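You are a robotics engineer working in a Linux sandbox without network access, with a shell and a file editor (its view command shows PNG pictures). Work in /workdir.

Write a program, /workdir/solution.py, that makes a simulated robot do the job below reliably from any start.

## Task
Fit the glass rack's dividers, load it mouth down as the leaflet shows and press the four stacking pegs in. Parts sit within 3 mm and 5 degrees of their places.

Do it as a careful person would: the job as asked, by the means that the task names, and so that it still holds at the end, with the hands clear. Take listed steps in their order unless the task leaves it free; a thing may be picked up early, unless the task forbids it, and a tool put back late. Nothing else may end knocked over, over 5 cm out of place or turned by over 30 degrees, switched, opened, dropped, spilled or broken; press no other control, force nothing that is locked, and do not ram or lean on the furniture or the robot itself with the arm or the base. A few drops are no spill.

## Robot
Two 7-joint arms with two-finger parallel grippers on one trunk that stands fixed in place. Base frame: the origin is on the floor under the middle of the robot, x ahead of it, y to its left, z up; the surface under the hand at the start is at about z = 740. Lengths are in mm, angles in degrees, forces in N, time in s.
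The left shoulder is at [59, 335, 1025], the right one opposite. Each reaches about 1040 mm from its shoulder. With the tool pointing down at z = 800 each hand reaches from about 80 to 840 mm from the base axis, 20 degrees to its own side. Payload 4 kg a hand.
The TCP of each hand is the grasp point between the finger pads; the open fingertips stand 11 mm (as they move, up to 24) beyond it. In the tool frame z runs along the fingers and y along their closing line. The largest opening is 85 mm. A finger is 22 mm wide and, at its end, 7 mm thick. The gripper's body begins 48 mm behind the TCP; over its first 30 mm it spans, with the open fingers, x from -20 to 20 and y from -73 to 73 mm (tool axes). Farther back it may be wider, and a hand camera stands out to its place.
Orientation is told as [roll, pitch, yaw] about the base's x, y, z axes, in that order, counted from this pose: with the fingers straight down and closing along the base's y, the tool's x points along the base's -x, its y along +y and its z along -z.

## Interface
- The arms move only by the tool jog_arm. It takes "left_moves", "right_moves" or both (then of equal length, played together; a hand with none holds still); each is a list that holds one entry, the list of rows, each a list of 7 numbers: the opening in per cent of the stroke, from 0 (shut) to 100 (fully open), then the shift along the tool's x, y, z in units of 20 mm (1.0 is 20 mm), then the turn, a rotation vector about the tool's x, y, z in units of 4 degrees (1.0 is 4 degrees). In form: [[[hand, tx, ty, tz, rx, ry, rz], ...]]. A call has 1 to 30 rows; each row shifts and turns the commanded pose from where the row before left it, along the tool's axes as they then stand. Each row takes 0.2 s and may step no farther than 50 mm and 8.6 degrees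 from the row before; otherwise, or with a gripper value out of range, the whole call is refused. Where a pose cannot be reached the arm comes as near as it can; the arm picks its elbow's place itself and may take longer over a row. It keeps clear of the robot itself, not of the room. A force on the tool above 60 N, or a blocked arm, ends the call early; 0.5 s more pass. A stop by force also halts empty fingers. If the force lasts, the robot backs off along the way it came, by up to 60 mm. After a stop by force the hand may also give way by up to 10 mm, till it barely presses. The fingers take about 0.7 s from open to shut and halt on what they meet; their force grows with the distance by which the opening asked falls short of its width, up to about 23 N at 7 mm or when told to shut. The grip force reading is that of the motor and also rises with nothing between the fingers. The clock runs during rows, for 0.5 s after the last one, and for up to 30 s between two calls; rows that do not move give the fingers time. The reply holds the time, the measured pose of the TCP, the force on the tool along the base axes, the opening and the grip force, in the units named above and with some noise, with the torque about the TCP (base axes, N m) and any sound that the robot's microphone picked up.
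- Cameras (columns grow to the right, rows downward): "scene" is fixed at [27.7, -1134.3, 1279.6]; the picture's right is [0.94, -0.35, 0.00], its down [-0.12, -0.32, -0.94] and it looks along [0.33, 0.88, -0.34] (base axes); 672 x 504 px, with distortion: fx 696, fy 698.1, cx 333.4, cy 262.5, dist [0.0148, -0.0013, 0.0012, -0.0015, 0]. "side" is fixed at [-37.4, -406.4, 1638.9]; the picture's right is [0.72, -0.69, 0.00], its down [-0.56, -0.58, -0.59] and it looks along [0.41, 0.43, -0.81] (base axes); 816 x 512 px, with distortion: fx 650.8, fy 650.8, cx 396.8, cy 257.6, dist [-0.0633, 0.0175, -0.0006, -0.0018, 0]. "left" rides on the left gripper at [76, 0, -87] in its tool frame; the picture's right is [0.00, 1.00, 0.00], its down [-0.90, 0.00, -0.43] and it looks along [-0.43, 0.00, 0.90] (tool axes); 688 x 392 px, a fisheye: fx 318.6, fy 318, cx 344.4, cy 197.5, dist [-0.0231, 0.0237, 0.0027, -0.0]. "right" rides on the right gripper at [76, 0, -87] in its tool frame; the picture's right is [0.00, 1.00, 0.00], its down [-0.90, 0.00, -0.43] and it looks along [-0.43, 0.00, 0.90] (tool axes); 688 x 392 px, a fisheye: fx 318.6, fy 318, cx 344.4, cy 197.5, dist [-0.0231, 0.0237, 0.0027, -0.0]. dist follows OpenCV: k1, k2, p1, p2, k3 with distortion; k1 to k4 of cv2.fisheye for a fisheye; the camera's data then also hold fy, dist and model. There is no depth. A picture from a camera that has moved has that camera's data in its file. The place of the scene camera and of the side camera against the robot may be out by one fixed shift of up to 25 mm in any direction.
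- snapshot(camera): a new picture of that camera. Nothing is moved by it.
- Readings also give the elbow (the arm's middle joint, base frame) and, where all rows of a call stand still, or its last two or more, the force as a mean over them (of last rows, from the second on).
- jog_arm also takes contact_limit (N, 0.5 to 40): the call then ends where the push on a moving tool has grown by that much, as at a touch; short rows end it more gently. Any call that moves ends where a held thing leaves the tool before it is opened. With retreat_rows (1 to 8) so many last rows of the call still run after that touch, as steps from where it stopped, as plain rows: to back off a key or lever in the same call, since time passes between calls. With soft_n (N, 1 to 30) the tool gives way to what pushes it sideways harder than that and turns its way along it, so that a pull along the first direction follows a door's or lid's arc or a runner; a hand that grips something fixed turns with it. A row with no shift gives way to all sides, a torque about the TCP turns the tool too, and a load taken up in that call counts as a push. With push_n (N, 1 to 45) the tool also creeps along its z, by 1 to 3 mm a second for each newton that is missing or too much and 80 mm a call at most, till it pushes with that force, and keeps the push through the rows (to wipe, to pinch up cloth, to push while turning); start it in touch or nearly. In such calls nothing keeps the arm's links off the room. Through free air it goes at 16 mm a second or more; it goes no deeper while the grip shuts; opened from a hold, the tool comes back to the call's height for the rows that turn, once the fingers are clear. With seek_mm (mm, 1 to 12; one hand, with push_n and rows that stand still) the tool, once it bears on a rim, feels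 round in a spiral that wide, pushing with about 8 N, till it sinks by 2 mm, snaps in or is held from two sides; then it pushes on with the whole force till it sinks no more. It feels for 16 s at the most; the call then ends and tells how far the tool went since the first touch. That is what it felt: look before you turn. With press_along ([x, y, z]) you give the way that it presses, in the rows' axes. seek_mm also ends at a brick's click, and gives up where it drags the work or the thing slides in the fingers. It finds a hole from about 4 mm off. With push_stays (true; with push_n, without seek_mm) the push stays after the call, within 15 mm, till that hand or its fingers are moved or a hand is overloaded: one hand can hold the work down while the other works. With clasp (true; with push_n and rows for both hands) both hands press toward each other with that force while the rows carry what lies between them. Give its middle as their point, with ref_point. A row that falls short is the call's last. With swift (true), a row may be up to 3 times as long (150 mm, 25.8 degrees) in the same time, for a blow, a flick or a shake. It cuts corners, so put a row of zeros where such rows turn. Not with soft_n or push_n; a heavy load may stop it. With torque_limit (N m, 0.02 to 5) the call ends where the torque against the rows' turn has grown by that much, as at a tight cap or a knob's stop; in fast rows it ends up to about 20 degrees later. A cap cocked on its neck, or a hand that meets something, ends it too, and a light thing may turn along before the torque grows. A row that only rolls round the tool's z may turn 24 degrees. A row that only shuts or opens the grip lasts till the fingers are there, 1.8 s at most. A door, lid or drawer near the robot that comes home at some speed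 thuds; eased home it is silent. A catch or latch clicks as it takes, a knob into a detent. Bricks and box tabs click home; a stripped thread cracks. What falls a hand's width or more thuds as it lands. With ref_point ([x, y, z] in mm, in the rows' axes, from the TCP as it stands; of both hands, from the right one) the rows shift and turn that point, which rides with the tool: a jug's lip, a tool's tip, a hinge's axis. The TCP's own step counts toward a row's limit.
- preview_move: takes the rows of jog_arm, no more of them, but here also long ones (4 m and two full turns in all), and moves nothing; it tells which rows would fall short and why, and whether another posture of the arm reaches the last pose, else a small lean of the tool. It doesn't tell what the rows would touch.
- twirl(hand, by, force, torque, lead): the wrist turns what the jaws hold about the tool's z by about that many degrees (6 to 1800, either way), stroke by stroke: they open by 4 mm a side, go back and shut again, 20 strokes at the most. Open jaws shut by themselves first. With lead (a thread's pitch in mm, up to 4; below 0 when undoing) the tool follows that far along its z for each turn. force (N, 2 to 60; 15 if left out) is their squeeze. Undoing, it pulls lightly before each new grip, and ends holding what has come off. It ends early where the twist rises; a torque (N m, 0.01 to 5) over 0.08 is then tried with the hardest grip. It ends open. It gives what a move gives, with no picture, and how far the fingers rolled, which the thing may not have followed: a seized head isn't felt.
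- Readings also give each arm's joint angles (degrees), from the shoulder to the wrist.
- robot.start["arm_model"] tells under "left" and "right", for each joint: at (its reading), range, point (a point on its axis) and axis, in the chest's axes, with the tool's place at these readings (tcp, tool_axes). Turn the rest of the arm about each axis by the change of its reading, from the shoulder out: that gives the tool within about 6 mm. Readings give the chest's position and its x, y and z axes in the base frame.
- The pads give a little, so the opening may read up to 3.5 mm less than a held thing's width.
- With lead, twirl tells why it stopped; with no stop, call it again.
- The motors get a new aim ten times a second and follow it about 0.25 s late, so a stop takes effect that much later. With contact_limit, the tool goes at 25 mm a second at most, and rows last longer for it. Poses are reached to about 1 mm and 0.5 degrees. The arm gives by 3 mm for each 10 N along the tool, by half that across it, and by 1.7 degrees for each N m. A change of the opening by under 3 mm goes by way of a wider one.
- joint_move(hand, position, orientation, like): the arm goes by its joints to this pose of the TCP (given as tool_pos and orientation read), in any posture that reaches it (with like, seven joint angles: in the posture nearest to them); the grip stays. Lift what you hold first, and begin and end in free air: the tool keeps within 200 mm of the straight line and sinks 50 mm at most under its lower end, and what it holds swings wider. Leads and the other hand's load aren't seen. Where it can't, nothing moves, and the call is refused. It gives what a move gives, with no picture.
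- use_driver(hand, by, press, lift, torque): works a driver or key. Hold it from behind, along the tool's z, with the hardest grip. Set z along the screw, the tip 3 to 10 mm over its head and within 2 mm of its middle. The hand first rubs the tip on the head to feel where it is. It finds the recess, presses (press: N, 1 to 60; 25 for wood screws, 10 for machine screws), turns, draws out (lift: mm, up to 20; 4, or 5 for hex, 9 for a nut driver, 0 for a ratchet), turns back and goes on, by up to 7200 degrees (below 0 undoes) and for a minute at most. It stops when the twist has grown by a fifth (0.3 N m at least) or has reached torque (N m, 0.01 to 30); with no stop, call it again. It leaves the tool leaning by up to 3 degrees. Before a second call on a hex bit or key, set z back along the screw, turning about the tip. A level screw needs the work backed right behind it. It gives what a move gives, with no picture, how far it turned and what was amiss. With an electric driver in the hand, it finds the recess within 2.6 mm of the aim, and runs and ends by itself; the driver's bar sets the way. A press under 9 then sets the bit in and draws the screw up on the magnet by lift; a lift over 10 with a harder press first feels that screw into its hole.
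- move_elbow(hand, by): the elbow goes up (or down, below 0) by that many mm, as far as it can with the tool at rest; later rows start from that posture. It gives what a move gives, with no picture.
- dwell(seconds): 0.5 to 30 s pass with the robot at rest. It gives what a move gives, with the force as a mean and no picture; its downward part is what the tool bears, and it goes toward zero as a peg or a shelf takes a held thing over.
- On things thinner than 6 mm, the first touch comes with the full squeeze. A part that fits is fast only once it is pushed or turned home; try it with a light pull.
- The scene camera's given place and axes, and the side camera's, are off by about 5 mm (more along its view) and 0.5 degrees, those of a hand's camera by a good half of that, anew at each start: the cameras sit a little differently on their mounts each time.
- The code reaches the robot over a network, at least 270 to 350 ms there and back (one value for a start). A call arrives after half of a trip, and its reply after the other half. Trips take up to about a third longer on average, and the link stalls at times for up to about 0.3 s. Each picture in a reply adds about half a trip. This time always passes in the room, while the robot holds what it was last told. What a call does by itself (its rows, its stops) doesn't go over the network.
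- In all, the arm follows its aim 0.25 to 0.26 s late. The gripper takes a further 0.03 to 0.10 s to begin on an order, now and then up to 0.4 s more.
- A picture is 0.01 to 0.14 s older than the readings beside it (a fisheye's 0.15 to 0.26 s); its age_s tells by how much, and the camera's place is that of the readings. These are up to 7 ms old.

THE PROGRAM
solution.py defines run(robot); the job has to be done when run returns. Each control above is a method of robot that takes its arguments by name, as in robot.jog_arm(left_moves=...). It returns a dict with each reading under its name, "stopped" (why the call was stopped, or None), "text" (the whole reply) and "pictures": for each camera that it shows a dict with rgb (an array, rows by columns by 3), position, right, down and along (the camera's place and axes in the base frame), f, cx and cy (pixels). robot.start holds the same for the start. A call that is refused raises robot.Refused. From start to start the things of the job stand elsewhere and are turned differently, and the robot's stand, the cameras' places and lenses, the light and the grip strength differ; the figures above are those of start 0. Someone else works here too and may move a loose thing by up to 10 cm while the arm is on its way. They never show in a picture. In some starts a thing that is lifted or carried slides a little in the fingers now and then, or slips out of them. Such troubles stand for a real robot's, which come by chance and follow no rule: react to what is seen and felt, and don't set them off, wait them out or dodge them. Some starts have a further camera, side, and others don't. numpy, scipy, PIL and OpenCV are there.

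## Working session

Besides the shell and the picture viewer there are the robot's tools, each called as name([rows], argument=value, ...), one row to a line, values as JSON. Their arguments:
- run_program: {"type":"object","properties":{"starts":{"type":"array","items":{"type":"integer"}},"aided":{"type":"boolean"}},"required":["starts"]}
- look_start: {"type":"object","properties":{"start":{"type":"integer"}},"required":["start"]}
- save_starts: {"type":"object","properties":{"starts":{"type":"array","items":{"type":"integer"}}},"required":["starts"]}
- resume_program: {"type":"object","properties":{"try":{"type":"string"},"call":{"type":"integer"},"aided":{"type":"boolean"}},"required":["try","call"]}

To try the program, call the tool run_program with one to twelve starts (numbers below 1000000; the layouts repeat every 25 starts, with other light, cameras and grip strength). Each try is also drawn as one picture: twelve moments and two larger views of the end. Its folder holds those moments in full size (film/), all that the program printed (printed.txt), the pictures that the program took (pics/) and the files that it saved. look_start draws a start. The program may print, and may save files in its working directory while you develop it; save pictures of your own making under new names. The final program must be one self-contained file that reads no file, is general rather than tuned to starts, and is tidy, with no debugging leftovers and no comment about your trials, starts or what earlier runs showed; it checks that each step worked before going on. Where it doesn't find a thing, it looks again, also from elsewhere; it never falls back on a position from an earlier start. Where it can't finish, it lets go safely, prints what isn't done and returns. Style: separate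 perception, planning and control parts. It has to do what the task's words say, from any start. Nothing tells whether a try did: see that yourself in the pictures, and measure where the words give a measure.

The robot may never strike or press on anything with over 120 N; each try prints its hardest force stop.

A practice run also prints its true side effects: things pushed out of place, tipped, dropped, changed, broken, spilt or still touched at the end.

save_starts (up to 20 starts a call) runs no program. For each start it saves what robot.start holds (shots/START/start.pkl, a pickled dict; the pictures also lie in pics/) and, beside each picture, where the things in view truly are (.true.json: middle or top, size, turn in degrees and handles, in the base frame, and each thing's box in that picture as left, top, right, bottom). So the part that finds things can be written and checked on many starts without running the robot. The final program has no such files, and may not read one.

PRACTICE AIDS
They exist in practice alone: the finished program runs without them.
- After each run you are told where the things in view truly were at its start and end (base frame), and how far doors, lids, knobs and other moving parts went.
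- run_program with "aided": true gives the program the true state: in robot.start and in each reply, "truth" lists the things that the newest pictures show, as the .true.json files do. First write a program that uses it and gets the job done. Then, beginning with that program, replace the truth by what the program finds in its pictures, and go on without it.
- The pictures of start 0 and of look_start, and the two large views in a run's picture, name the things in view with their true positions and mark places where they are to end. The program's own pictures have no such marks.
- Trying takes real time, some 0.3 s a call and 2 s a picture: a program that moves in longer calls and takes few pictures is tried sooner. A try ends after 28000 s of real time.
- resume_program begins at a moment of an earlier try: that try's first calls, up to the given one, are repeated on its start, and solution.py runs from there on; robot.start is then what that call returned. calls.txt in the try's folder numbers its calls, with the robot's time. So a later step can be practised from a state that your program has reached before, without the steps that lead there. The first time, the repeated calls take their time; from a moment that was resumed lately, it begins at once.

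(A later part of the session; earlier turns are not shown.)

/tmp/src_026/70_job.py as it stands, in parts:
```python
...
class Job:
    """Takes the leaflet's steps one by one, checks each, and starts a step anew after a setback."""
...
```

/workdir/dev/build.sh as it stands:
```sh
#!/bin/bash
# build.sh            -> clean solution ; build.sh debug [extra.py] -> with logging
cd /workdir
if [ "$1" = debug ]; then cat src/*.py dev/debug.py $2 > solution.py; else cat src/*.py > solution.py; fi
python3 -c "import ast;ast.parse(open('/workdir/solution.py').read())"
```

```bash
cd /workdir; sed -n 380,700p src/70_job.py; cat dev/debug.py; cat dev/load.py dev/resume.py
```

```text
        slid = np.linalg.norm(held.surface() - Part(load.kind, load.in_hand).surface(), axis=1).max()
        if held.fit < FAINT_FIT:
            return 0.0
        load.in_hand = held.pose
        return slid

    def bring(self, places):
        """Carries the load over one of the places; gives that place and the part's seat in the rack's frame."""
        load, scene, arm = self.load, self.scene, self.load.arm
        rise, parked = entry_height(load.kind), False
        for _ in range(5):
            targets = [scene.rack @ place.pose for place in places]
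            for _, index, seat in self.planner.seats(arm.side, load.kind, load.in_hand, targets, arm.pose):
                arrival = raised(load.tool_for(seat), rise)
                if arm.can_pass([*(self.way(arm, arrival) or [arrival]), load.tool_for(seat)]):
                    break
            else:
                if not parked:
                    parked = True
                    self.park(arm, untwist=True)
                    self.park(arm.other)
                    continue
                load.awkward = True
                raise Setback(f"the {NAMES[load.kind]} cannot be put in as it is held")
            self.post_lookout(arm.other, Part(load.kind, raised(seat, rise)), [arm.pose, arrival])
            if not self.reach(arm, arrival):
                self.travel(arm, arrival)
                self.post_lookout(arm.other, load.part, [arrival])
            seat = scene.rack.inverse() @ seat
            self.sight()
            if np.linalg.norm(raised(load.tool_for(scene.rack @ seat), rise).p - arrival.p) < 6:
                return places[index], seat
        raise Setback(f"the {NAMES[load.kind]} keeps shifting")

    def lower_divider(self, seat):
        """Lowers a divider into its guides; tells whether it went so deep that it can be let go.

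        It enters one end first and that end is set against the wall, which leaves all the play to the other.
        """
        load, arm = self.load, self.load.arm
        first = -1 if seat.R[0, 0] > 0 else 1
        steps = [Pose(np.array([first * shift, 0, DIVIDER_HEIGHT - depth]), turn(EY, first * tilt))
                 for depth, shift, tilt in ((-12, -3, 3.5), (0, -3, 3.5), (0, 3, 3.5), (10, 3, 1.5), (18, 0, 0))]
        above, *entering = (load.tool_for(seat @ step) for step in steps)
        self.go(arm, above)
        arm.settle(above, within=0.7, tries=2)
        arm.move(*entering, step=4.0, contact_limit=10.0)
        self.check_hold()
        for height, slack in ((9, 3.0), (-4, 6.5)):
            proud = height + arm.feel_to(raised(load.tool_for(seat), height), 10.0, slack)
            self.check_hold()
            if proud > 20:
                return False
        return True

    def lower_glass(self, seat):
        """Lowers a glass until it stands in the middle of its cell; tells whether it got to the floor."""
        load, arm = self.load, self.load.arm
        tool = load.tool_for(seat)
        self.go(arm, raised(tool, DIVIDER_HEIGHT + 7))
        arm.settle(raised(tool, DIVIDER_HEIGHT + 7), within=1.0)
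        self.check_hold()
        left = arm.feel_to(raised(tool, 9), 4.0, 3.0)
        self.check_hold()
        if left > 3:
            return False
        for _ in range(5):
            arm.settle(raised(tool, 6), within=0.7)
            left = arm.feel_to(raised(tool, -4), 3.0, 6.5)
            self.check_hold()
            if left > 9 or np.linalg.norm((load.part.pose.p - seat.p)[:2]) < 1.3:
                break
        return left < 9

    def press_in(self, place, seat):
        """Presses a peg home, feeling round for the hole if it meets the rim; tells whether it went in."""
        arm, tool = self.load.arm, self.load.tool_for(seat)

        def proud():
            self.check_hold()
            return arm.pose.p[2] - tool.p[2]

        self.go(arm, raised(tool, PIN + 4))
        arm.settle(raised(tool, PIN + 4))
        arm.feel_to(raised(tool, PIN - 6), 4.0, 8.0)
        sounds = arm.press(PEG_PUSH, proud() + 4)
        if "snap" not in sounds and proud() > 7:
            sounds += arm.seek(12.0, 4.0)
            sounds += arm.press(PEG_PUSH, proud() + 4)
        place.pressed = "snap" in sounds
        return place.pressed or proud() < 7

    def let_go(self):
        load, self.load = self.load, None
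        load.arm.ease()
        load.arm.grip(load.arm.opening + release_gap(load.kind))
        self.last_seen = load.part
        self.go(load.arm, raised(load.arm.aim, 30), raised(load.arm.aim, HIGH_HOVER), step=20.0)

    def put_in(self, places):
        scene, arm, kind = self.scene, self.load.arm, self.load.kind
        place, seat = self.bring(places)
        seat = scene.rack @ seat
        if kind == "peg":
            entered = self.press_in(place, seat)
        else:
            entered = self.lower_divider(seat) if kind in DIVIDERS else self.lower_glass(seat)
        if not entered:
            self.go(arm, raised(self.load.tool_for(seat), entry_height(kind) + 25), step=10.0)
            self.sight()
            raise Setback(f"the {NAMES[kind]} met something on its way in")
        place.filled = place.pose
        self.let_go()
        self.inspect([arm.look(), arm.other.look()], [place])
        return bool(place.filled)

    # ---- Checking

    def closer_look(self, place):
        """Measures the part at a place from two more sides."""
        scene = self.scene
        part, views = Part(place.kind, scene.rack @ place.pose), []
        for arm in self.arms.values():
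            self.post_lookout(arm, part, [])
            views.append(arm.look())
        with suppress(Setback):
            views.append(self.look_at(part.middle, 220.0))
        scene.follow_rack(views)
        return scene.measure(views, place)

    def push_home(self, part):
        """Presses on a peg or on a divider's higher half with the shut fingertips; tells whether it could."""
        tops = part.pose.apply([[x, 0, part.height] for x in ((-60, 60) if part.kind in DIVIDERS else (0,))])
        for side, tool in self.planner.pushes(part, tops[tops[:, 2].argmax()]):
            arm = self.arms[side]
            self.park(arm.other)
            if arm.can_pass([raised(tool, 40), tool]):
                arm.asked = 0
                self.travel(arm, raised(tool, 40))
                self.go(arm, raised(tool, 6), step=15.0)
                arm.settle(raised(tool, 6), within=1.0)
                arm.feel_to(raised(tool, -8), 3.0, 14.0)
                arm.press(PEG_PUSH + 8, PIN)
                self.go(arm, raised(tool, HIGH_HOVER), step=20.0)
                return True
        return False

    def inspect(self, views, places):
        """Measures the parts at these places and pushes home what stands proud. What sits amiss counts as loose."""
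        scene = self.scene
        scene.follow_rack(views)
        for place, part in [(place, scene.measure(views, place)) for place in places]:
            if not place.holds(part):
                part = self.closer_look(place)
            for _ in range(2):
                if not place.holds(part) and place.stands_proud(part):
                    place.pressed |= self.push_home(Part(part.kind, scene.rack @ part.pose))
                    part = self.closer_look(place)
            stuck = place.kind == "peg" and place.stands_proud(part)
            place.filled = part.pose if place.holds(part) or stuck else None
            if not place.filled and part.fit > FAINT_FIT:
                scene.loose.append(Part(part.kind, scene.rack @ part.pose, part.fit))

    # ---- The whole job

    def recover(self):
        """Lifts the empty hands clear after a setback."""
        for arm in self.arms.values():
            if not self.carries(arm) and arm.pose.p[2] < TABLE + 130:
                if arm.asked == 0:
                    arm.grip(arm.opening + 10)
                arm.move(raised(arm.pose, min(HIGH_HOVER, TABLE + 160 - arm.pose.p[2])), step=20.0)

    def attempt(self, step, tries):
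        """Repeats a step until it tells that it has worked; after more than one setback the arms start afresh."""
        reasons = []
        for _ in range(tries):
            self.planner.daring = 8.0 * len(reasons)
            try:
                if len(reasons) > 1:
                    for arm in self.arms.values():
                        self.park(arm, untwist=not self.carries(arm))
                if step():
                    return
            except Setback as setback:
                reasons.append(str(setback))
                self.recover()
        raise Setback(reasons[-1] if reasons else "a part does not stay in its place")

    def fill_next(self):
        """Works on the first place that is still empty; tells whether one more is filled."""
        empty = [place for place in self.scene.places if not place.filled]
        if not empty:
            return True
        kind = self.load.kind if self.load else empty[0].kind
        places = [place for place in empty if place.kind == kind]
        targets = [self.scene.rack @ place.pose for place in places]
        if not self.load:
            self.fetch(kind, targets)
        if self.load.awkward and kind not in DIVIDERS and not any(taking_grips(kind, self.load.in_hand)):
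            self.put_down(targets)
            return False
        if self.load.awkward:
            self.hand_over()
        return self.put_in(places)

    def final_check(self):
        middle = self.scene.rack.p + RACK_WALL * EZ
        views = [self.look_at(middle + 60 * SIDES[arm.side] * EY, 280.0, arm) for arm in self.arms.values()]
        self.inspect(views, self.scene.places)
        return True

    def do(self):
        self.attempt(self.survey, 4)
        places = self.scene.places
        for _ in range(4):
            while not all(place.filled for place in places):
                self.attempt(self.fill_next, 12)
            self.attempt(self.final_check, 3)
            if all(place.filled for place in places):
                break

    def stand_clear(self):
        """Puts down what is still held and takes both hands away."""
        if self.load and self.load.kind not in DIVIDERS:
            with suppress(Setback):
                self.put_down([])
        if self.load:
            with suppress(Setback):
                height = self.load.part.surface()[:, 2].min() - TABLE
                self.load.arm.feel_to(raised(self.load.arm.pose, -height), 2.5, np.inf)
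                self.let_go()
        with suppress(Setback):
            self.recover()
        for arm in self.arms.values():
            with suppress(Setback):
                self.park(arm)


def run(robot):
    job = Job(robot)
    try:
        job.do()
    except Setback as setback:
        print(f"Stopped: {setback}.")
    job.stand_clear()
    for kind, count in COUNT.items():
        missing = count - sum(place.kind == kind and place.done for place in job.scene.places)
        if missing:
            print(f"Not done: {missing} of {count} of the kind '{NAMES[kind]}' not seen in place.")

# ---- development only
import pickle as _pk, time as _tm, traceback as _tb
np.set_printoptions(suppress=True,precision=1,linewidth=250)
_lf=open('log.txt','w')
def log(*a): print(*a,file=_lf,flush=True)
_n=[0]; _calls=[0]; _job=[None]
def _ps(P): return '%s ax%s yaw%.1f'%(P.p,(P.R[:,2]*100).round().astype(int),P.yaw)
def _look2(self):
    pic=self.robot.snapshot(camera=self.side)["pictures"][self.side]
    _n[0]+=1; _calls[0]+=1
    v=self.view(pic); v.name='v%03d'%_n[0]
    meta={k:x for k,x in self.readings.items() if k not in('pictures','text')}; meta.update(side=self.side,mount=self.mount,other_mount=self.other.mount,cast=v.cast)
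    J=_job[0]; sc=J.scene; T=lambda P: None if P is None else (P.p,P.R)
    meta['scene']=dict(rack=T(sc.rack),leaflet=T(sc.leaflet and sc.leaflet.pose),places=[(p.kind,T(p.pose),T(p.filled)) for p in sc.places],loose=[(p.kind,T(p.pose)) for p in sc.loose],fittings=[(T(b.pose),b.half) for b in sc.fittings],trays=[T(t) for t in sc.trays],load=J.load and (J.load.arm.side,J.load.kind,T(J.load.in_hand)))
    p=dict(pic); p['rgb']=cv2.imencode('.png',pic['rgb'][...,::-1])[1].tobytes()
    _pk.dump((p,meta),open(v.name+'.pkl','wb'))
    log('     look',v.name,self.side,self.pose.p,'call',_calls[0])
    return v
Arm.look=_look2
_jog=Arm._jog
def _jog2(self,poses,**o):
    _jog(self,poses,**o); r=self.readings; _calls[0]+=1
    extra={k:x for k,x in r.items() if not k.startswith(('left','right','chest')) and k not in('text','time','pictures','truth','stopped') and not k.startswith('stopped in')}
    log('     #%d %s t%.1f n%d'%(_calls[0],self.side[0],r['time'],len(poses)),self.pose.p,'e',self.pose.p-poses[-1].p,hand_angles(self.side,self.pose.R).round(),'F',self.force,'w',self.opening,'TW%s'%np.round(self.read('joint angles')) if self.twisted else '',{k:v for k,v in o.items() if k!='press_along'} or '',(r['stopped'] or '')[:110],extra or '')
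Arm._jog=_jog2
def _wrap(owner,name,show):
    f=getattr(owner,name) if owner else globals()[name]
    def g(*a,**k):
        t=_tm.process_time()
        try: r=f(*a,**k)
        except Setback as e:
            if not getattr(e,'told',0): e.told=1; log('!! SETBACK in',name,':',e)
            raise
        s=show(r,*a,**k)
        if s: log(s,'(%.1fs)'%(_tm.process_time()-t))
        return r
    if owner: setattr(owner,name,g)
    else: globals()[name]=g
_init=Job.__init__
def _init2(self,robot): _job[0]=self; _init(self,robot)
Job.__init__=_init2
def _cp(r,*a): _calls[0]+=1; return None if r else '  preview NO '+a[0].side+' '+_pv[0]
_pv=['']
_wrap(Arm,'can_pass',_cp)
def _ut(r,s,p): _calls[0]+=1; return '!! untwist %s -> %s %s'%(s.side,s.pose.p,np.round(s.read('joint angles')))
_wrap(Arm,'untwist',_ut)
_wrap(Planner,'route',lambda r,s,side,a,b,*x,**k:None if r else '!! no route %s %s %s -> %s %s'%(side,a.p,hand_angles(side,a.R),b.p,hand_angles(side,b.R)))
_loose=lambda sc:' | '.join('%s %s t%.0f f%.2f'%(p.kind,p.middle,p.tilt,p.fit) for p in sc.loose)
_wrap(Job,'calibrate',lambda r,s,arm,**k:'CAL %s %d %s rack %s'%(arm.side,len(r),arm.mount.round(2).tolist(),_ps(s.scene.rack)))
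_wrap(Job,'survey',lambda r,s:'SURVEY leaflet %s\n  %s'%(_ps(s.scene.leaflet.pose),_loose(s.scene)))
_wrap(Job,'choose_fetch',lambda r,s,k,t:(lambda r,so:('RELAY ' if so else '')+'PLAN %s %s at %s tilt %.0f cost %.1f skew %d open %.0f tool %s %s end %s %s'%(r.side,k,r.part.middle,r.part.tilt,r.cost,r.skew,r.opening,r.tool.p,hand_angles(r.side,r.tool.R),r.end and r.end.p,r.end and hand_angles(r.side,r.end.R)))(*r))
_wrap(Job,'fetch',lambda r,s,k,t:'HELD %s w %.1f in hand %s'%(k,s.load.arm.opening,_ps(s.load.in_hand)))
_wrap(Job,'sight',lambda r,s,**k:'  slid %.1f'%r)
_wrap(None,'fit_held',lambda r,*a:'  INHAND %s %s fit %.2f'%(r.kind,_ps(r.pose),r.fit))
_wrap(None,'fit_rack',lambda r,*a,**k:'  rack %s %.2f share %.2f'%(r[0].p[:2],r[0].yaw,r[1]))
_wrap(Scene,'measure',lambda r,s,v,place:'MEASURE %s %s err %s fit %.2f d %s'%(r.kind,place.pose.p[:2],np.array(place.error(r)),r.fit,r.middle-Part(r.kind,place.pose).middle))
_wrap(None,'find_tumbled',lambda r,*a:'!! TUMBLED %s %s ax%s x%s fit %.2f'%(r.kind,r.middle,(r.axis*100).round(),(r.pose.R[:,0]*100).round(),r.fit))
_wrap(None,'stray_spot',lambda r,v,k,*a:'  stray %s %s'%(k,r))
_wrap(Scene,'examine',lambda r,s,v,k,c:'!! EXAMINED '+' | '.join('%s t%.0f f%.2f'%(p.middle,p.tilt,p.fit) for p in s.loose if p.kind==k))
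_wrap(Planner,'handovers',lambda r,s,side,k,ih,h:'!! HANDOVERS %d %s'%(len(r),r and (hand_angles(side,(r[0][0]@ih.inverse()).R),hand_angles([e for e in SIDES if e!=side][0],(r[0][0]@r[0][1]).R),r[0][1].p)))
_wrap(Planner,'shoves',lambda r,s,p:'!! SHOVES %d %s'%(len(r),r and (r[0][0],r[0][1].p,r[0][2].p)))
_re=Scene.recheck
def _re2(self,views,centre,reach):
    b={id(p):(p,p.middle) for p in self.loose}; t=_tm.process_time(); _re(self,views,centre,reach)
    log('  recheck',' '.join('%s%s:%.2f'%(p.kind[0],p.middle-b[id(p)][1],p.fit) for p in self.loose if id(p) in b and (p.middle!=b[id(p)][1]).any()),'(%.1fs)'%(_tm.process_time()-t))
    for p,m in b.values():
        if p not in self.loose: log('!! LOST',p.kind,m)
    for p in self.loose:
        if id(p) not in b: log('!! FOUND',p.kind,p.middle,'tilt %.0f fit %.2f'%(p.tilt,p.fit))
Scene.recheck=_re2
for _k in ('fill_next','put_in','put_down','hand_over','final_check','look_at','post_lookout','search','push_home','closer_look'): _wrap(Job,_k,lambda *a,**k:None)
_run=run
def run(robot):
    pm=robot.preview_move
    def pv(**k):
        r=pm(**k); _pv[0]=r['text'][:300].replace('\n',' '); return r
    robot.preview_move=pv
    try: _run(robot)
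    except Exception:
        log(_tb.format_exc()); raise
    log('END',sum(bool(p.filled) for p in _job[0].scene.places))
import glob,pickle,sys,os,time,json
for _f in sorted(glob.glob('/workdir/src/*.py')): exec(compile(open(_f).read(),_f,'exec'))
np.set_printoptions(suppress=True,linewidth=170,precision=2)
Z6=np.zeros(9)
def rp(r,side): return Pose(np.array(r[side+'_tool_pos'],float),Rotation.from_euler('xyz',r[side+'_orientation'],degrees=True).as_matrix()@TOOL_DOWN)
CAL=pickle.load(open('/workdir/dev/cal007.pkl','rb'))
def v7(s,i): return lv(f'/workdir/runs/007_start{s}/v{i:03d}.pkl',mount=CAL[s,'left' if 2<=i<=10 else 'right'])
def lv(f,side='left',mount=None,w=None):
    pic,r=pickle.load(open(f,'rb'))
    if isinstance(pic['rgb'],bytes):
        pic['rgb']=cv2.imdecode(np.frombuffer(pic['rgb'],np.uint8),1)[...,::-1]; side=r['side']
        if mount is None: mount=r['mount']
    if mount is None: mount=Z6
    mount=np.r_[mount,np.zeros(9-len(mount))]; T=rp(r,side).shifted(mount[6:]); w=r.get(side+'_grip_width',85) if w is None else w
    v=None
    if 'other_mount' in r:
        A=Arm(None,side,r); B=Arm(None,'left' if side=='right' else 'right',r); A.other=B; A.mount=mount; B.mount=r['other_mount']; v=A.view(pic)
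    v=v or View(pic,[T.apply(p) for p in finger_parts(w)],mount); v.tool=T; v.r=r; return v
def sv(s):
    d=pickle.load(open(f'/workdir/shots/{s}/start.pkl','rb')); return [View(d['pictures'][c],[rp(d,c).apply(p) for p in finger_parts(85)],Z6) for c in ('left','right')]
def draw(v,pts=(),sc=2,mask=False,cols=((0,0,255),(0,255,0),(255,0,255),(255,255,0),(0,255,255)),px=()):
    im=v.rgb[...,::-1].copy()
    if mask: im[v.clear<.5]=im[v.clear<.5]//2+np.array([100,0,0],np.uint8)
    im=cv2.resize(im,None,fx=sc,fy=sc,interpolation=cv2.INTER_CUBIC if sc>1 else cv2.INTER_AREA)
    for k,P in enumerate([v.project(np.asarray(P)) for P in pts if len(P)]+list(px)):
        for u in P.reshape(-1,2):
            if np.abs(u).max()<5000: cv2.circle(im,tuple(np.round(((u+.5)*sc-.5)*8).astype(int).tolist()),7,cols[k%len(cols)],-1,cv2.LINE_AA,3)
    return im
def tile(ims,cols,out='/tmp/m.png'):
    h=max(i.shape[0] for i in ims); w=max(i.shape[1] for i in ims)
    ims=[np.pad(i,((0,h-i.shape[0]),(0,w-i.shape[1]),(0,0))) for i in ims]
    while len(ims)%cols: ims.append(np.zeros_like(ims[0]))
    cv2.imwrite(out,np.vstack([np.hstack(ims[i:i+cols]) for i in range(0,len(ims),cols)]))

def pe(v,part):
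    p,t,o,rim,vis=part_edges(part,v.pose.p); return p[vis]
def crop(v,im,sc,P,m=25):
    u=v.project(np.asarray(P).reshape(-1,3)); a=np.maximum(u.min(0)-m,0); b=u.max(0)+m
    return im[int(a[1]*sc):int(b[1]*sc),int(a[0]*sc):int(b[0]*sc)]

_casts={}
def rv(run,i,**k):
    v=lv(f'/workdir/runs/{run}/v{i:03d}.pkl',**k)
    if 'cast' in v.r: v.cast=v.r['cast']; return v
    if run not in _casts:
        V=[lv(f'/workdir/runs/{run}/v{j:03d}.pkl') for j in range(1,25) if os.path.exists(f'/workdir/runs/{run}/v{j:03d}.pkl')]
        _casts[run]={s:np.median([w.cast for w in V if w.r['side']==s],axis=0) for s in SIDES}
    v.cast=_casts[run][v.r['side']]; return v
def scene_of(v):
    d=v.r['scene']; T=lambda t: None if t is None else Pose(*t); sc=Scene()
    sc.rack=T(d['rack']); sc.leaflet=d['leaflet'] and Leaflet(T(d['leaflet']))
    sc.places=[Place(k,T(a),T(b)) for k,a,b in d['places']]; sc.loose=[Part(k,T(a)) for k,a in d['loose']]
    sc.fittings=[Block(T(a),h) for a,h in d.get('fittings',[])]; sc.trays=[T(t) for t in d.get('trays',[])]
    sc.load=d['load'] and (d['load'][0],d['load'][1],T(d['load'][2])); return sc
def ov(v,sc=1,scene=None):
    S=scene or scene_of(v); P=[pe(v,p) for p in S.things()]
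    return draw(v,[np.vstack(P)[::2] if P else []],sc=sc)
def survey_views(run,idx=range(3,19)):
    v24=rv(run,24); mts={v24.r['side']:v24.r['mount'],('left' if v24.r['side']=='right' else 'right'):v24.r['other_mount']}
    return [rv(run,i,mount=mts[rv(run,i).r['side']]) for i in idx], scene_of(rv(run,19))
def ortho(v,frame,half,sc=2):
    a,b=np.meshgrid(np.arange(-half[0],half[0],1/sc),np.arange(-half[1],half[1],1/sc))
    return v.sample(v.rgb,v.project(frame.apply(np.stack([a,b,0*a],-1))))[...,::-1].copy()
# python3 dev/resume.py RUN VIEW [more places to fill]  -> /tmp/res.py ; prints the call to resume from
import sys,pickle,re,base64,numpy as np,os,glob
run,i=sys.argv[1],int(sys.argv[2]); more=int(sys.argv[3]) if len(sys.argv)>3 else 1
ld=lambda j:pickle.load(open(f'/workdir/runs/{run}/v{j:03d}.pkl','rb'))[1]
m=ld(i); other='left' if m['side']=='right' else 'right'
casts={}
for j in range(1,i+1): q=ld(j); casts[q['side']]=q['cast']
model=pickle.load(open('/workdir/shots/0/start.pkl','rb'))['arm_model']
blob=base64.b64encode(pickle.dumps(dict(scene=m['scene'],mounts={m['side']:m['mount'],other:m['other_mount']},casts=casts,model=model))).decode()
open('/tmp/res.py','w').write('''
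import base64 as _b64
_S=_pk.loads(_b64.b64decode(%r)); _MORE=%d
_pi=Planner.__init__
Planner.__init__=lambda s,sc,st:_pi(s,sc,{'arm_model':_S['model'],**st})
def _survey(self):
    d=_S['scene']; T=lambda t: None if t is None else Pose(*t); sc=self.scene
    sc.rack=T(d['rack']); sc.leaflet=Leaflet(T(d['leaflet']))
    sc.places=[Place(k,T(a),T(b),b is not None) for k,a,b in d['places']]; sc.loose=[Part(k,T(a),0.9) for k,a in d['loose']]
    sc.fittings=[Block(T(a),h) for a,h in d['fittings']]; sc.trays=[T(t) for t in d['trays']]
    for s,a in self.arms.items(): a.set_mount(_S['mounts'][s]); a.casts=[_S['casts'][s]]*9
    if d['load']: a=self.arms[d['load'][0]]; a.asked=0; self.load=Load(a,d['load'][1],T(d['load'][2]),False)
    _S['stop']=sum(bool(p.filled) for p in sc.places)+_MORE
    return True
Job.survey=_survey
_fn=Job.fill_next
class _Done(Exception): pass
def _fn2(self):
    if sum(bool(p.filled) for p in self.scene.places)>=_S['stop']: raise _Done
    return _fn(self)
Job.fill_next=_fn2
_do=Job.do
def _do2(self):
    try: _do(self)
    except _Done: pass
Job.do=_do2
'''%(blob,more))
calls=[l.split() for l in open(f'/workdir/runs/{run}/calls.txt')]
snaps=[int(c[0]) for c in calls if c[-1]=='snapshot']
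n_own=len(glob.glob(f'/workdir/runs/{run}/v*.pkl'))
print('resume at call',snaps[len(snaps)-n_own+i-1],'loose',[(k,a[0].round()) for k,a in m['scene']['loose'] if k in sys.argv[4:]])
```

```bash
cd /workdir; cp solution.py /tmp/solution_027.py; dev/build.sh debug; cut -c1-170 runs/027_start18/calls.txt | sed -n 120,230p | awk '{printf "%s:%s:%s  ", $1,$2,$4} END {print ""}'
```

```text
120:219.8:snapshot  121:220.5:preview_move  122:223.6:jog_arm  123:223.9:snapshot  124:224.5:preview_move  125:231.2:jog_arm  126:231.5:snapshot  127:232.1:preview_move  128:236.9:jog_arm  129:237.2:snapshot  130:240.8:preview_move  131:247.6:jog_arm  132:251.5:jog_arm  133:254.0:joint_move  134:255.1:joint_move  135:255.5:preview_move  136:261.5:jog_arm  137:261.8:snapshot  138:262.7:preview_move  139:268.6:jog_arm  140:269.6:joint_move  141:270.7:joint_move  142:271.1:preview_move  143:274.6:jog_arm  144:274.9:snapshot  145:275.6:preview_move  146:278.7:jog_arm  147:279.0:snapshot  148:279.6:preview_move  149:285.7:jog_arm  150:286.0:snapshot  151:286.6:preview_move  152:292.1:jog_arm  153:292.5:snapshot  154:296.2:preview_move  155:303.0:jog_arm  156:306.9:jog_arm  157:308.0:joint_move  158:309.1:joint_move  159:309.6:preview_move  160:316.3:jog_arm  161:316.6:snapshot  162:317.6:preview_move  163:324.4:jog_arm  164:325.5:joint_move  165:326.5:joint_move  166:326.9:preview_move  167:330.6:jog_arm  168:330.9:snapshot  169:331.5:preview_move  170:337.8:jog_arm  171:338.3:snapshot  172:338.9:preview_move  173:345.7:jog_arm  174:347.1:jog_arm  175:347.5:snapshot  176:348.1:preview_move  177:351.2:jog_arm  178:351.7:snapshot  179:355.0:preview_move  180:358.7:jog_arm  181:359.8:joint_move  182:360.8:joint_move  183:361.2:preview_move  184:367.1:jog_arm  185:367.4:snapshot  186:368.4:preview_move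  187:374.2:jog_arm  188:375.2:joint_move  189:376.4:joint_move  190:376.8:preview_move  191:383.6:jog_arm  192:384.6:jog_arm  193:385.0:snapshot  194:385.6:preview_move  195:389.7:jog_arm  196:390.0:snapshot  197:390.6:preview_move  198:395.6:jog_arm  199:396.0:snapshot  200:396.6:preview_move  201:402.0:jog_arm  202:402.4:snapshot  203:405.8:preview_move  204:409.4:jog_arm  205:410.5:joint_move  206:411.5:joint_move  207:411.9:preview_move  208:418.8:jog_arm  209:420.0:jog_arm  210:420.3:snapshot  211:421.3:preview_move  212:428.1:jog_arm  213:429.3:jog_arm  214:430.3:joint_move  215:431.4:joint_move  216:431.8:preview_move  217:435.4:jog_arm  218:435.7:snapshot  219:436.4:preview_move  220:439.2:jog_arm  221:439.6:snapshot  222:440.2:preview_move  223:447.0:jog_arm  224:448.0:jog_arm  225:448.4:snapshot  226:449.1:preview_move  227:455.2:jog_arm  228:455.6:snapshot  229:458.9:preview_move  230:463.0:jog_arm  
```

```bash
cd /workdir; cat > /tmp/short.py <<'E'
_at=Job.attempt
Job.attempt=lambda s,step,tries:_at(s,step,min(tries,2))
E
dev/build.sh debug /tmp/short.py; cat src/40_scene.py
```

```text
# ---- What is known of the scene

SEARCH_ORDER = ("green", "brass", "blue", "yellow", "peg", "clear")


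@dataclass(eq=False)
class Place:
    """Where a part belongs and, once it is there, how it truly sits; both in the rack's frame."""
    kind: str
    pose: Pose
    filled: Pose = None
    pressed: bool = False

    def error(self, part):
        """How far a part is off the place: sideways and upward in mm, and its turn in degrees."""
        shift = part.middle - Part(self.kind, self.pose).middle
        twist = wrap(part.pose.yaw - self.pose.yaw, 180) if self.kind in DIVIDERS else 0.0
        return np.hypot(*shift[:2]), shift[2], np.hypot(part.tilt, twist)

    def holds(self, part):
        aside, up, turned = self.error(part)
        if self.kind == "peg":
            return self.pressed and part.fit > FAINT_FIT and aside < 3 and up < 4.5 and turned < 6
        return part.fit > FAINT_FIT and aside < 2.4 and up < 2.6 and turned < 3.5

    def stands_proud(self, part):
        aside, up, turned = self.error(part)
        entered = part.fit > FAINT_FIT and aside < 4 and turned < 12
        return entered and (self.kind == "peg" or (self.kind in DIVIDERS and up > 1))

    @property
    def done(self):
        return bool(self.filled) and self.holds(Part(self.kind, self.filled, 1.0))


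def rack_places(plan):
    """All places in the order of the leaflet's steps."""
    places = [Place("blue", level_pose(x, 0, RACK_FLOOR, 90)) for x in (GUIDE, -GUIDE)]
    places += [Place("yellow", level_pose(0, y, RACK_FLOOR, 0)) for y in (GUIDE, -GUIDE)]
    places += [Place(kind, level_pose(*cell, RACK_FLOOR, 0)) for kind in GLASSES for cell in plan if plan[cell] == kind]
    return places + [Place("peg", level_pose(x, y, RACK_TOP - PIN, 0)) for x in (POST, -POST) for y in (POST, -POST)]


class Scene:
    """The rack, the leaflet and the parts, kept up to date from the pictures."""

    def __init__(self):
        self.rack = None
        self.leaflet = None
        self.trays = []
        self.fittings = []
        self.places = []
        self.loose = []
        self.mirages = []

    def seated(self, but=None):
        return [Part(place.kind, self.rack @ place.filled)
                for place in self.places if place.filled and place is not but]

    def things(self, but=None):
        return [part for part in self.loose if part is not but] + self.seated(but)

    def obstacles(self, but=None):
        return (self.things(but) + (rack_blocks(self.rack) if self.rack else [])
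                + ([self.leaflet] if self.leaflet else []))

    def missing(self, kind):
        return COUNT[kind] - sum(part.kind == kind for part in self.things())

    def floor(self, points):
        """The height of the table, or of the tray or the rack's floor on it, under these points."""
        height = np.full(np.shape(points)[:-1], TABLE)
        floors = [(tray, TRAY_HALF, TRAY) for tray in self.trays] + [(self.rack, RACK_INNER, RACK_FLOOR)]
        for pose, half, thickness in floors:
            height = np.where(np.all(np.abs(pose.local(points)[..., :2]) < half, axis=-1), TABLE + thickness, height)
        return height

    def find_trays(self, views):
        """Finds the trays round the dividers and the glasses that are known; the blue dividers tell the way round."""
        feet = {kind: [part.pose.p for part in self.loose if part.kind == kind] for kind in COUNT}
        self.trays, self.fittings = [], []
        if feet["blue"] and feet["yellow"]:
            blue, yellow = (np.mean(feet[kind], axis=0) for kind in DIVIDERS)
            row = level_pose(*(blue + yellow)[:2] / 2, TABLE, heading(blue - yellow))
            self.trays.append(find_tray(views, [row @ level_pose(-np.mean(TRAY_SLOTS), 0, 0, 0)]))
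            self.fittings += tray_blocks(self.trays[-1], fitted=True)
        if feet["green"] and feet["brass"]:
            x, y, _ = np.median(feet["green"] + feet["brass"], axis=0)
            yaw = self.trays[0].yaw if self.trays else 0
            self.trays.append(find_tray(views, [level_pose(x, y, TABLE, yaw + more) for more in (0, 90)]))
            self.fittings += tray_blocks(self.trays[-1], fitted=False)

    def over_rack(self, point, margin=0.0):
        return np.abs(self.rack.local(point)[:2]).max() < RACK_OUTER + margin

    def follow_rack(self, views, hiding=()):
        """Finds the rack where it was, or else wherever it has been moved to; tells whether it did."""
        def fitted(rack, reaches):
            carried = [Part(place.kind, rack @ place.filled) for place in self.places if place.filled]
            return fit_rack(views, rack, self.loose + carried + list(hiding), reaches)

        rack, share = fitted(self.rack, (3, 2, 2))
        if share < SURE_RACK_FIT:
            moved = [fitted(guess, (9, 6, 4, 2.5, 2)) for guess in (self.rack, search_known_rack(views, self.rack))]
            rack, share = max([(rack, share + 0.03), *moved], key=lambda fit: fit[1])
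        if share > RACK_FIT:
            self.rack = rack
        return share > RACK_FIT

    def refit(self, views, part):
        return refit(views, part, self.floor, self.obstacles(but=part))

    def has_room(self, part):
        inner = part.middle + 0.6 * (part.surface() - part.middle)
        if part.kind in GLASSES and part.tilt < 10:
            inner = inner[inner[:, 2] > part.middle[2] - 1]
        spots = [(thing.kind, thing.middle) for thing in self.things()] + self.mirages
        return (clearance(self.obstacles(), inner) > -1.0
                and all(kind != part.kind or np.linalg.norm(spot - part.middle) > 10 for kind, spot in spots))

    def admit(self, views, found):
        """Takes up the found parts that fit well; one too many of a kind has to fit clearly better than another."""
        for part in sorted(found, key=lambda p: -p.fit):
            known = [each for each in self.loose if each.kind == part.kind]
            rival = min(known, key=lambda p: p.fit) if known and self.missing(part.kind) <= 0 else None
            if (rival or self.missing(part.kind) > 0) and self.has_room(part):
                part = self.refit(views, part)
                if part.fit > max(GOOD_FIT, rival.fit + 0.1 if rival else 0):
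                    self.loose = [each for each in self.loose if each is not rival] + [part]

    def discover(self, views, kind, centre, reach):
        """Looks near the centre for parts of a kind that stand or lie, unless all of them are surely known."""
        if self.missing(kind) <= 0 and all(part.fit > DOUBTFUL_FIT for part in self.loose if part.kind == kind):
            return
        taken = self.obstacles()
        found = find_standing(views, kind, centre, reach, self.floor, taken)
        if kind == "peg" or (kind in GLASSES and np.max(reach) < 260
                             and sum(p.fit > SURE_FIT and self.has_room(p) for p in found) < self.missing(kind)):
            found += find_lying(views, kind, centre, reach, self.floor, taken)
        self.admit(views, found)

    def examine(self, views, kind, centre):
        """Looks for a part at the centre that may have come to rest in any pose."""
        taken = self.obstacles()
        tumbled = find_tumbled(views, kind, centre, taken)
        tumbled.fit -= 0.08
        level = find_standing(views, kind, centre, 50.0, self.floor, taken)
        self.admit(views, [self.refit(views, part) for part in level] + [tumbled])

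    def recheck(self, views, centre, reach):
        """Looks whether the loose parts near the centre are still there, and where those that aren't have gone."""
        for part in list(self.loose):
            if part.distance(centre) > reach or not in_sight(views, part, self.obstacles(but=part)):
                continue
            seen = self.refit(views, part)
            if seen.fit > GOOD_FIT:
                part.pose, part.fit = seen.pose, seen.fit
            else:
                self.loose.remove(part)
        for kind in SEARCH_ORDER:
            self.discover(views, kind, centre, reach + 20)

    def measure(self, views, place):
        """The part that sits at a place as the views show it, in the rack's frame."""
        guess = Part(place.kind, self.rack @ (place.filled or place.pose))
        spread = (1, 1, 1.5, 0.3, 0.7, 0.7) if place.kind in DIVIDERS else (4, 4, 1, 0.7, 0.7, 0)
        if place.kind == "peg":
            spread = (0.7, 0.7, 4, 1.5, 1.5, 0)
        others = self.obstacles(but=place)
        part = max((fit_part(views, guess, spread, Pose(guess.middle, guess.pose.R), others, reaches)
                    for reaches in ((3, 2.5, 2), (10, 6, 4, 2.5, 2))), key=lambda p: p.fit)
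        return Part(part.kind, self.rack.inverse() @ part.pose, part.fit)
```

run_program(starts=[18])

```text
start 18: the program ran to its end; ended at 181 s after 98 calls; force stops 0; side effects: none; picture: runs/028_start18/film.png
truly, at the start (base frame, mm): 
truly, at the end (base frame, mm): 
Stopped: no blue divider was found where a hand can take it.
Not done: 1 of 2 of the kind 'blue divider' not seen in place.
Not done: 2 of 2 of the kind 'yellow divider' not seen in place.
Not done: 3 of 3 of the kind 'tasting glass' not seen in place.
Not done: 3 of 3 of the kind 'green beaker' not seen in place.
Not done: 3 of 3 of the kind 'brass measure' not seen in place.
Not done: 4 of 4 of the kind 'stacking peg' not seen in place.
```

```bash
cd /workdir; grep -vE "^     #|recheck" runs/028_start18/log.txt | cut -c1-700 | tail -50; ls runs/028_start18/*.pkl | tail -2; cat runs/027_start18/calls.txt | head -1; ls shots
```

```text
     look v001 right [ 443.  -451.7 1028.3] call 3
     look v002 left [ 419.7   59.4 1038.9] call 5
     look v003 left [608.6 108.9 962.2] call 8
     look v004 left [619.3  -8.5 933.5] call 11
     look v005 left [529.3  -9.3 933.8] call 14
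     look v006 left [607.9  48.9 930.7] call 17
     look v007 left [550.3  -9.3 929.7] call 20
     look v008 left [561.4 121.9 958.4] call 23
CAL left 6 [0.78, 0.87, 5.11, -0.2, 0.41, 0.37, 0.0, 0.0, 0.47] rack [613.3  -5.1 740. ] ax[  0   0 100] yaw-87.0 (4.4s)
     look v009 left [666.6 295.1 992.6] call 26
     look v010 left [388.  294.9 989.9] call 29
     look v011 right [ 615.  -124.6  961.8] call 34
     look v012 right [623.5  -3.6 932.9] call 37
     look v013 right [536.4  -4.4 935.3] call 40
     look v014 right [612.1 -63.5 930. ] call 43
     look v015 right [554.1  -6.2 930.9] call 46
     look v016 right [ 566.7 -133.9  961.1] call 49
CAL right 6 [0.71, 0.23, 1.41, -0.35, -0.1, 0.3, -0.09, -0.42, 2.12] rack [613.3  -5.1 740. ] ax[  0   0 100] yaw-87.1 (4.6s)
     look v017 right [ 670.1 -307.4  992.9] call 52
     look v018 right [ 387.8 -302.   991.2] call 55
SURVEY leaflet [835.5 -14.5 740. ] ax[  0   0 100] yaw-2.0
  green [ 763.7 -307.8  785.4] t0 f0.97 | green [ 666.4 -221.6  785.6] t0 f0.96 | green [ 560.7 -384.1  785.2] t0 f0.86 | brass [ 563.6 -301.2  782.4] t0 f0.91 | brass [ 766.8 -224.8  782.2] t0 f0.88 | brass [ 660.8 -387.7  782.1] t0 f0.80 | blue [698.  285.4 771.4] t0 f0.85 | blue [809.  282.  771.1] t0 f0.81 | yellow [642.8 286.7 771.6] t0 f0.90 | yellow [753.4 283.4 771.2] t0 f0.89 | peg [455.5 278.8 767.4] t0 f0.89 | peg [452.8  88.8 767.7] t0 f0.75 | peg [710.3 463.9 750.5] t95 f0.70 | peg [558.5 483.6 767.3] t0 f0.56 | clear [ 566.6 -218.2  788.3] t0 f0.69 | clear [ 761.4 -391.3  788.4] t0 f0.67 | clear [ 663.9 -304.7  788.3] t0 f0.63 (23.1s)
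PLAN left blue at [698.  285.4 771.4] tilt 0 cost 5.4 skew 0 open 24 tool [697.5 275.5 796.8] [-0.2 -0.3 88.1] end [605.  -38.5 798.4] [ 0.  -0.   2.9] (0.8s)
     look v019 left [697.7 274.2 888.5] call 62
     look v020 left [696.8 274.3 838.7] call 64
HELD blue w 2.7 in hand [-9.1  0.  53.4] ax[   0    0 -100] yaw179.8 (1.2s)
     look v021 left [606.2 -39.1 870.3] call 72
     look v022 right [ 587.3 -247.5  959.7] call 73
  rack [613.3  -4.9] -87.04 share 0.93 (0.0s)
  INHAND blue [-8.1  0.5 53.2] ax[   0    0 -100] yaw-179.9 fit 0.88 (0.1s)
  slid 1.5 (0.2s)
     look v023 left [607.1 -38.3 891.7] call 81
     look v024 right [ 587.3 -247.6  959.7] call 82
  rack [613.   -5.1] -87.00 share 0.92 (0.0s)
MEASURE blue [33.  0.] err [0.7 0.9 0.3] fit 0.92 d [-0.3  0.6  0.9] (0.1s)
!! SETBACK in choose_fetch : no blue divider was found where a hand can take it
     look v025 left [756.1 251.9 957.7] call 85
  stray blue [811.6 271.3 770. ] (0.0s)
     look v026 left [787.  271.4 924.2] call 88
     look v027 left [780.4 215.5 912.4] call 91
     look v028 left [756.4 272.2 915.6] call 94
!! TUMBLED blue [808.2 281.6 771.4] ax[ -1.   1. 100.] x[  3. 100.  -0.] fit 0.86 (1.8s)
!! EXAMINED [808.1 281.5 771.5] t0 f0.86 (2.5s)
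!! SETBACK in choose_fetch : no blue divider was found where a hand can take it
END 1
runs/028_start18/v027.pkl
runs/028_start18/v028.pkl
1 0.3 s preview_move
0
1
10
11
2
3
4
5
6
7
8
9
```

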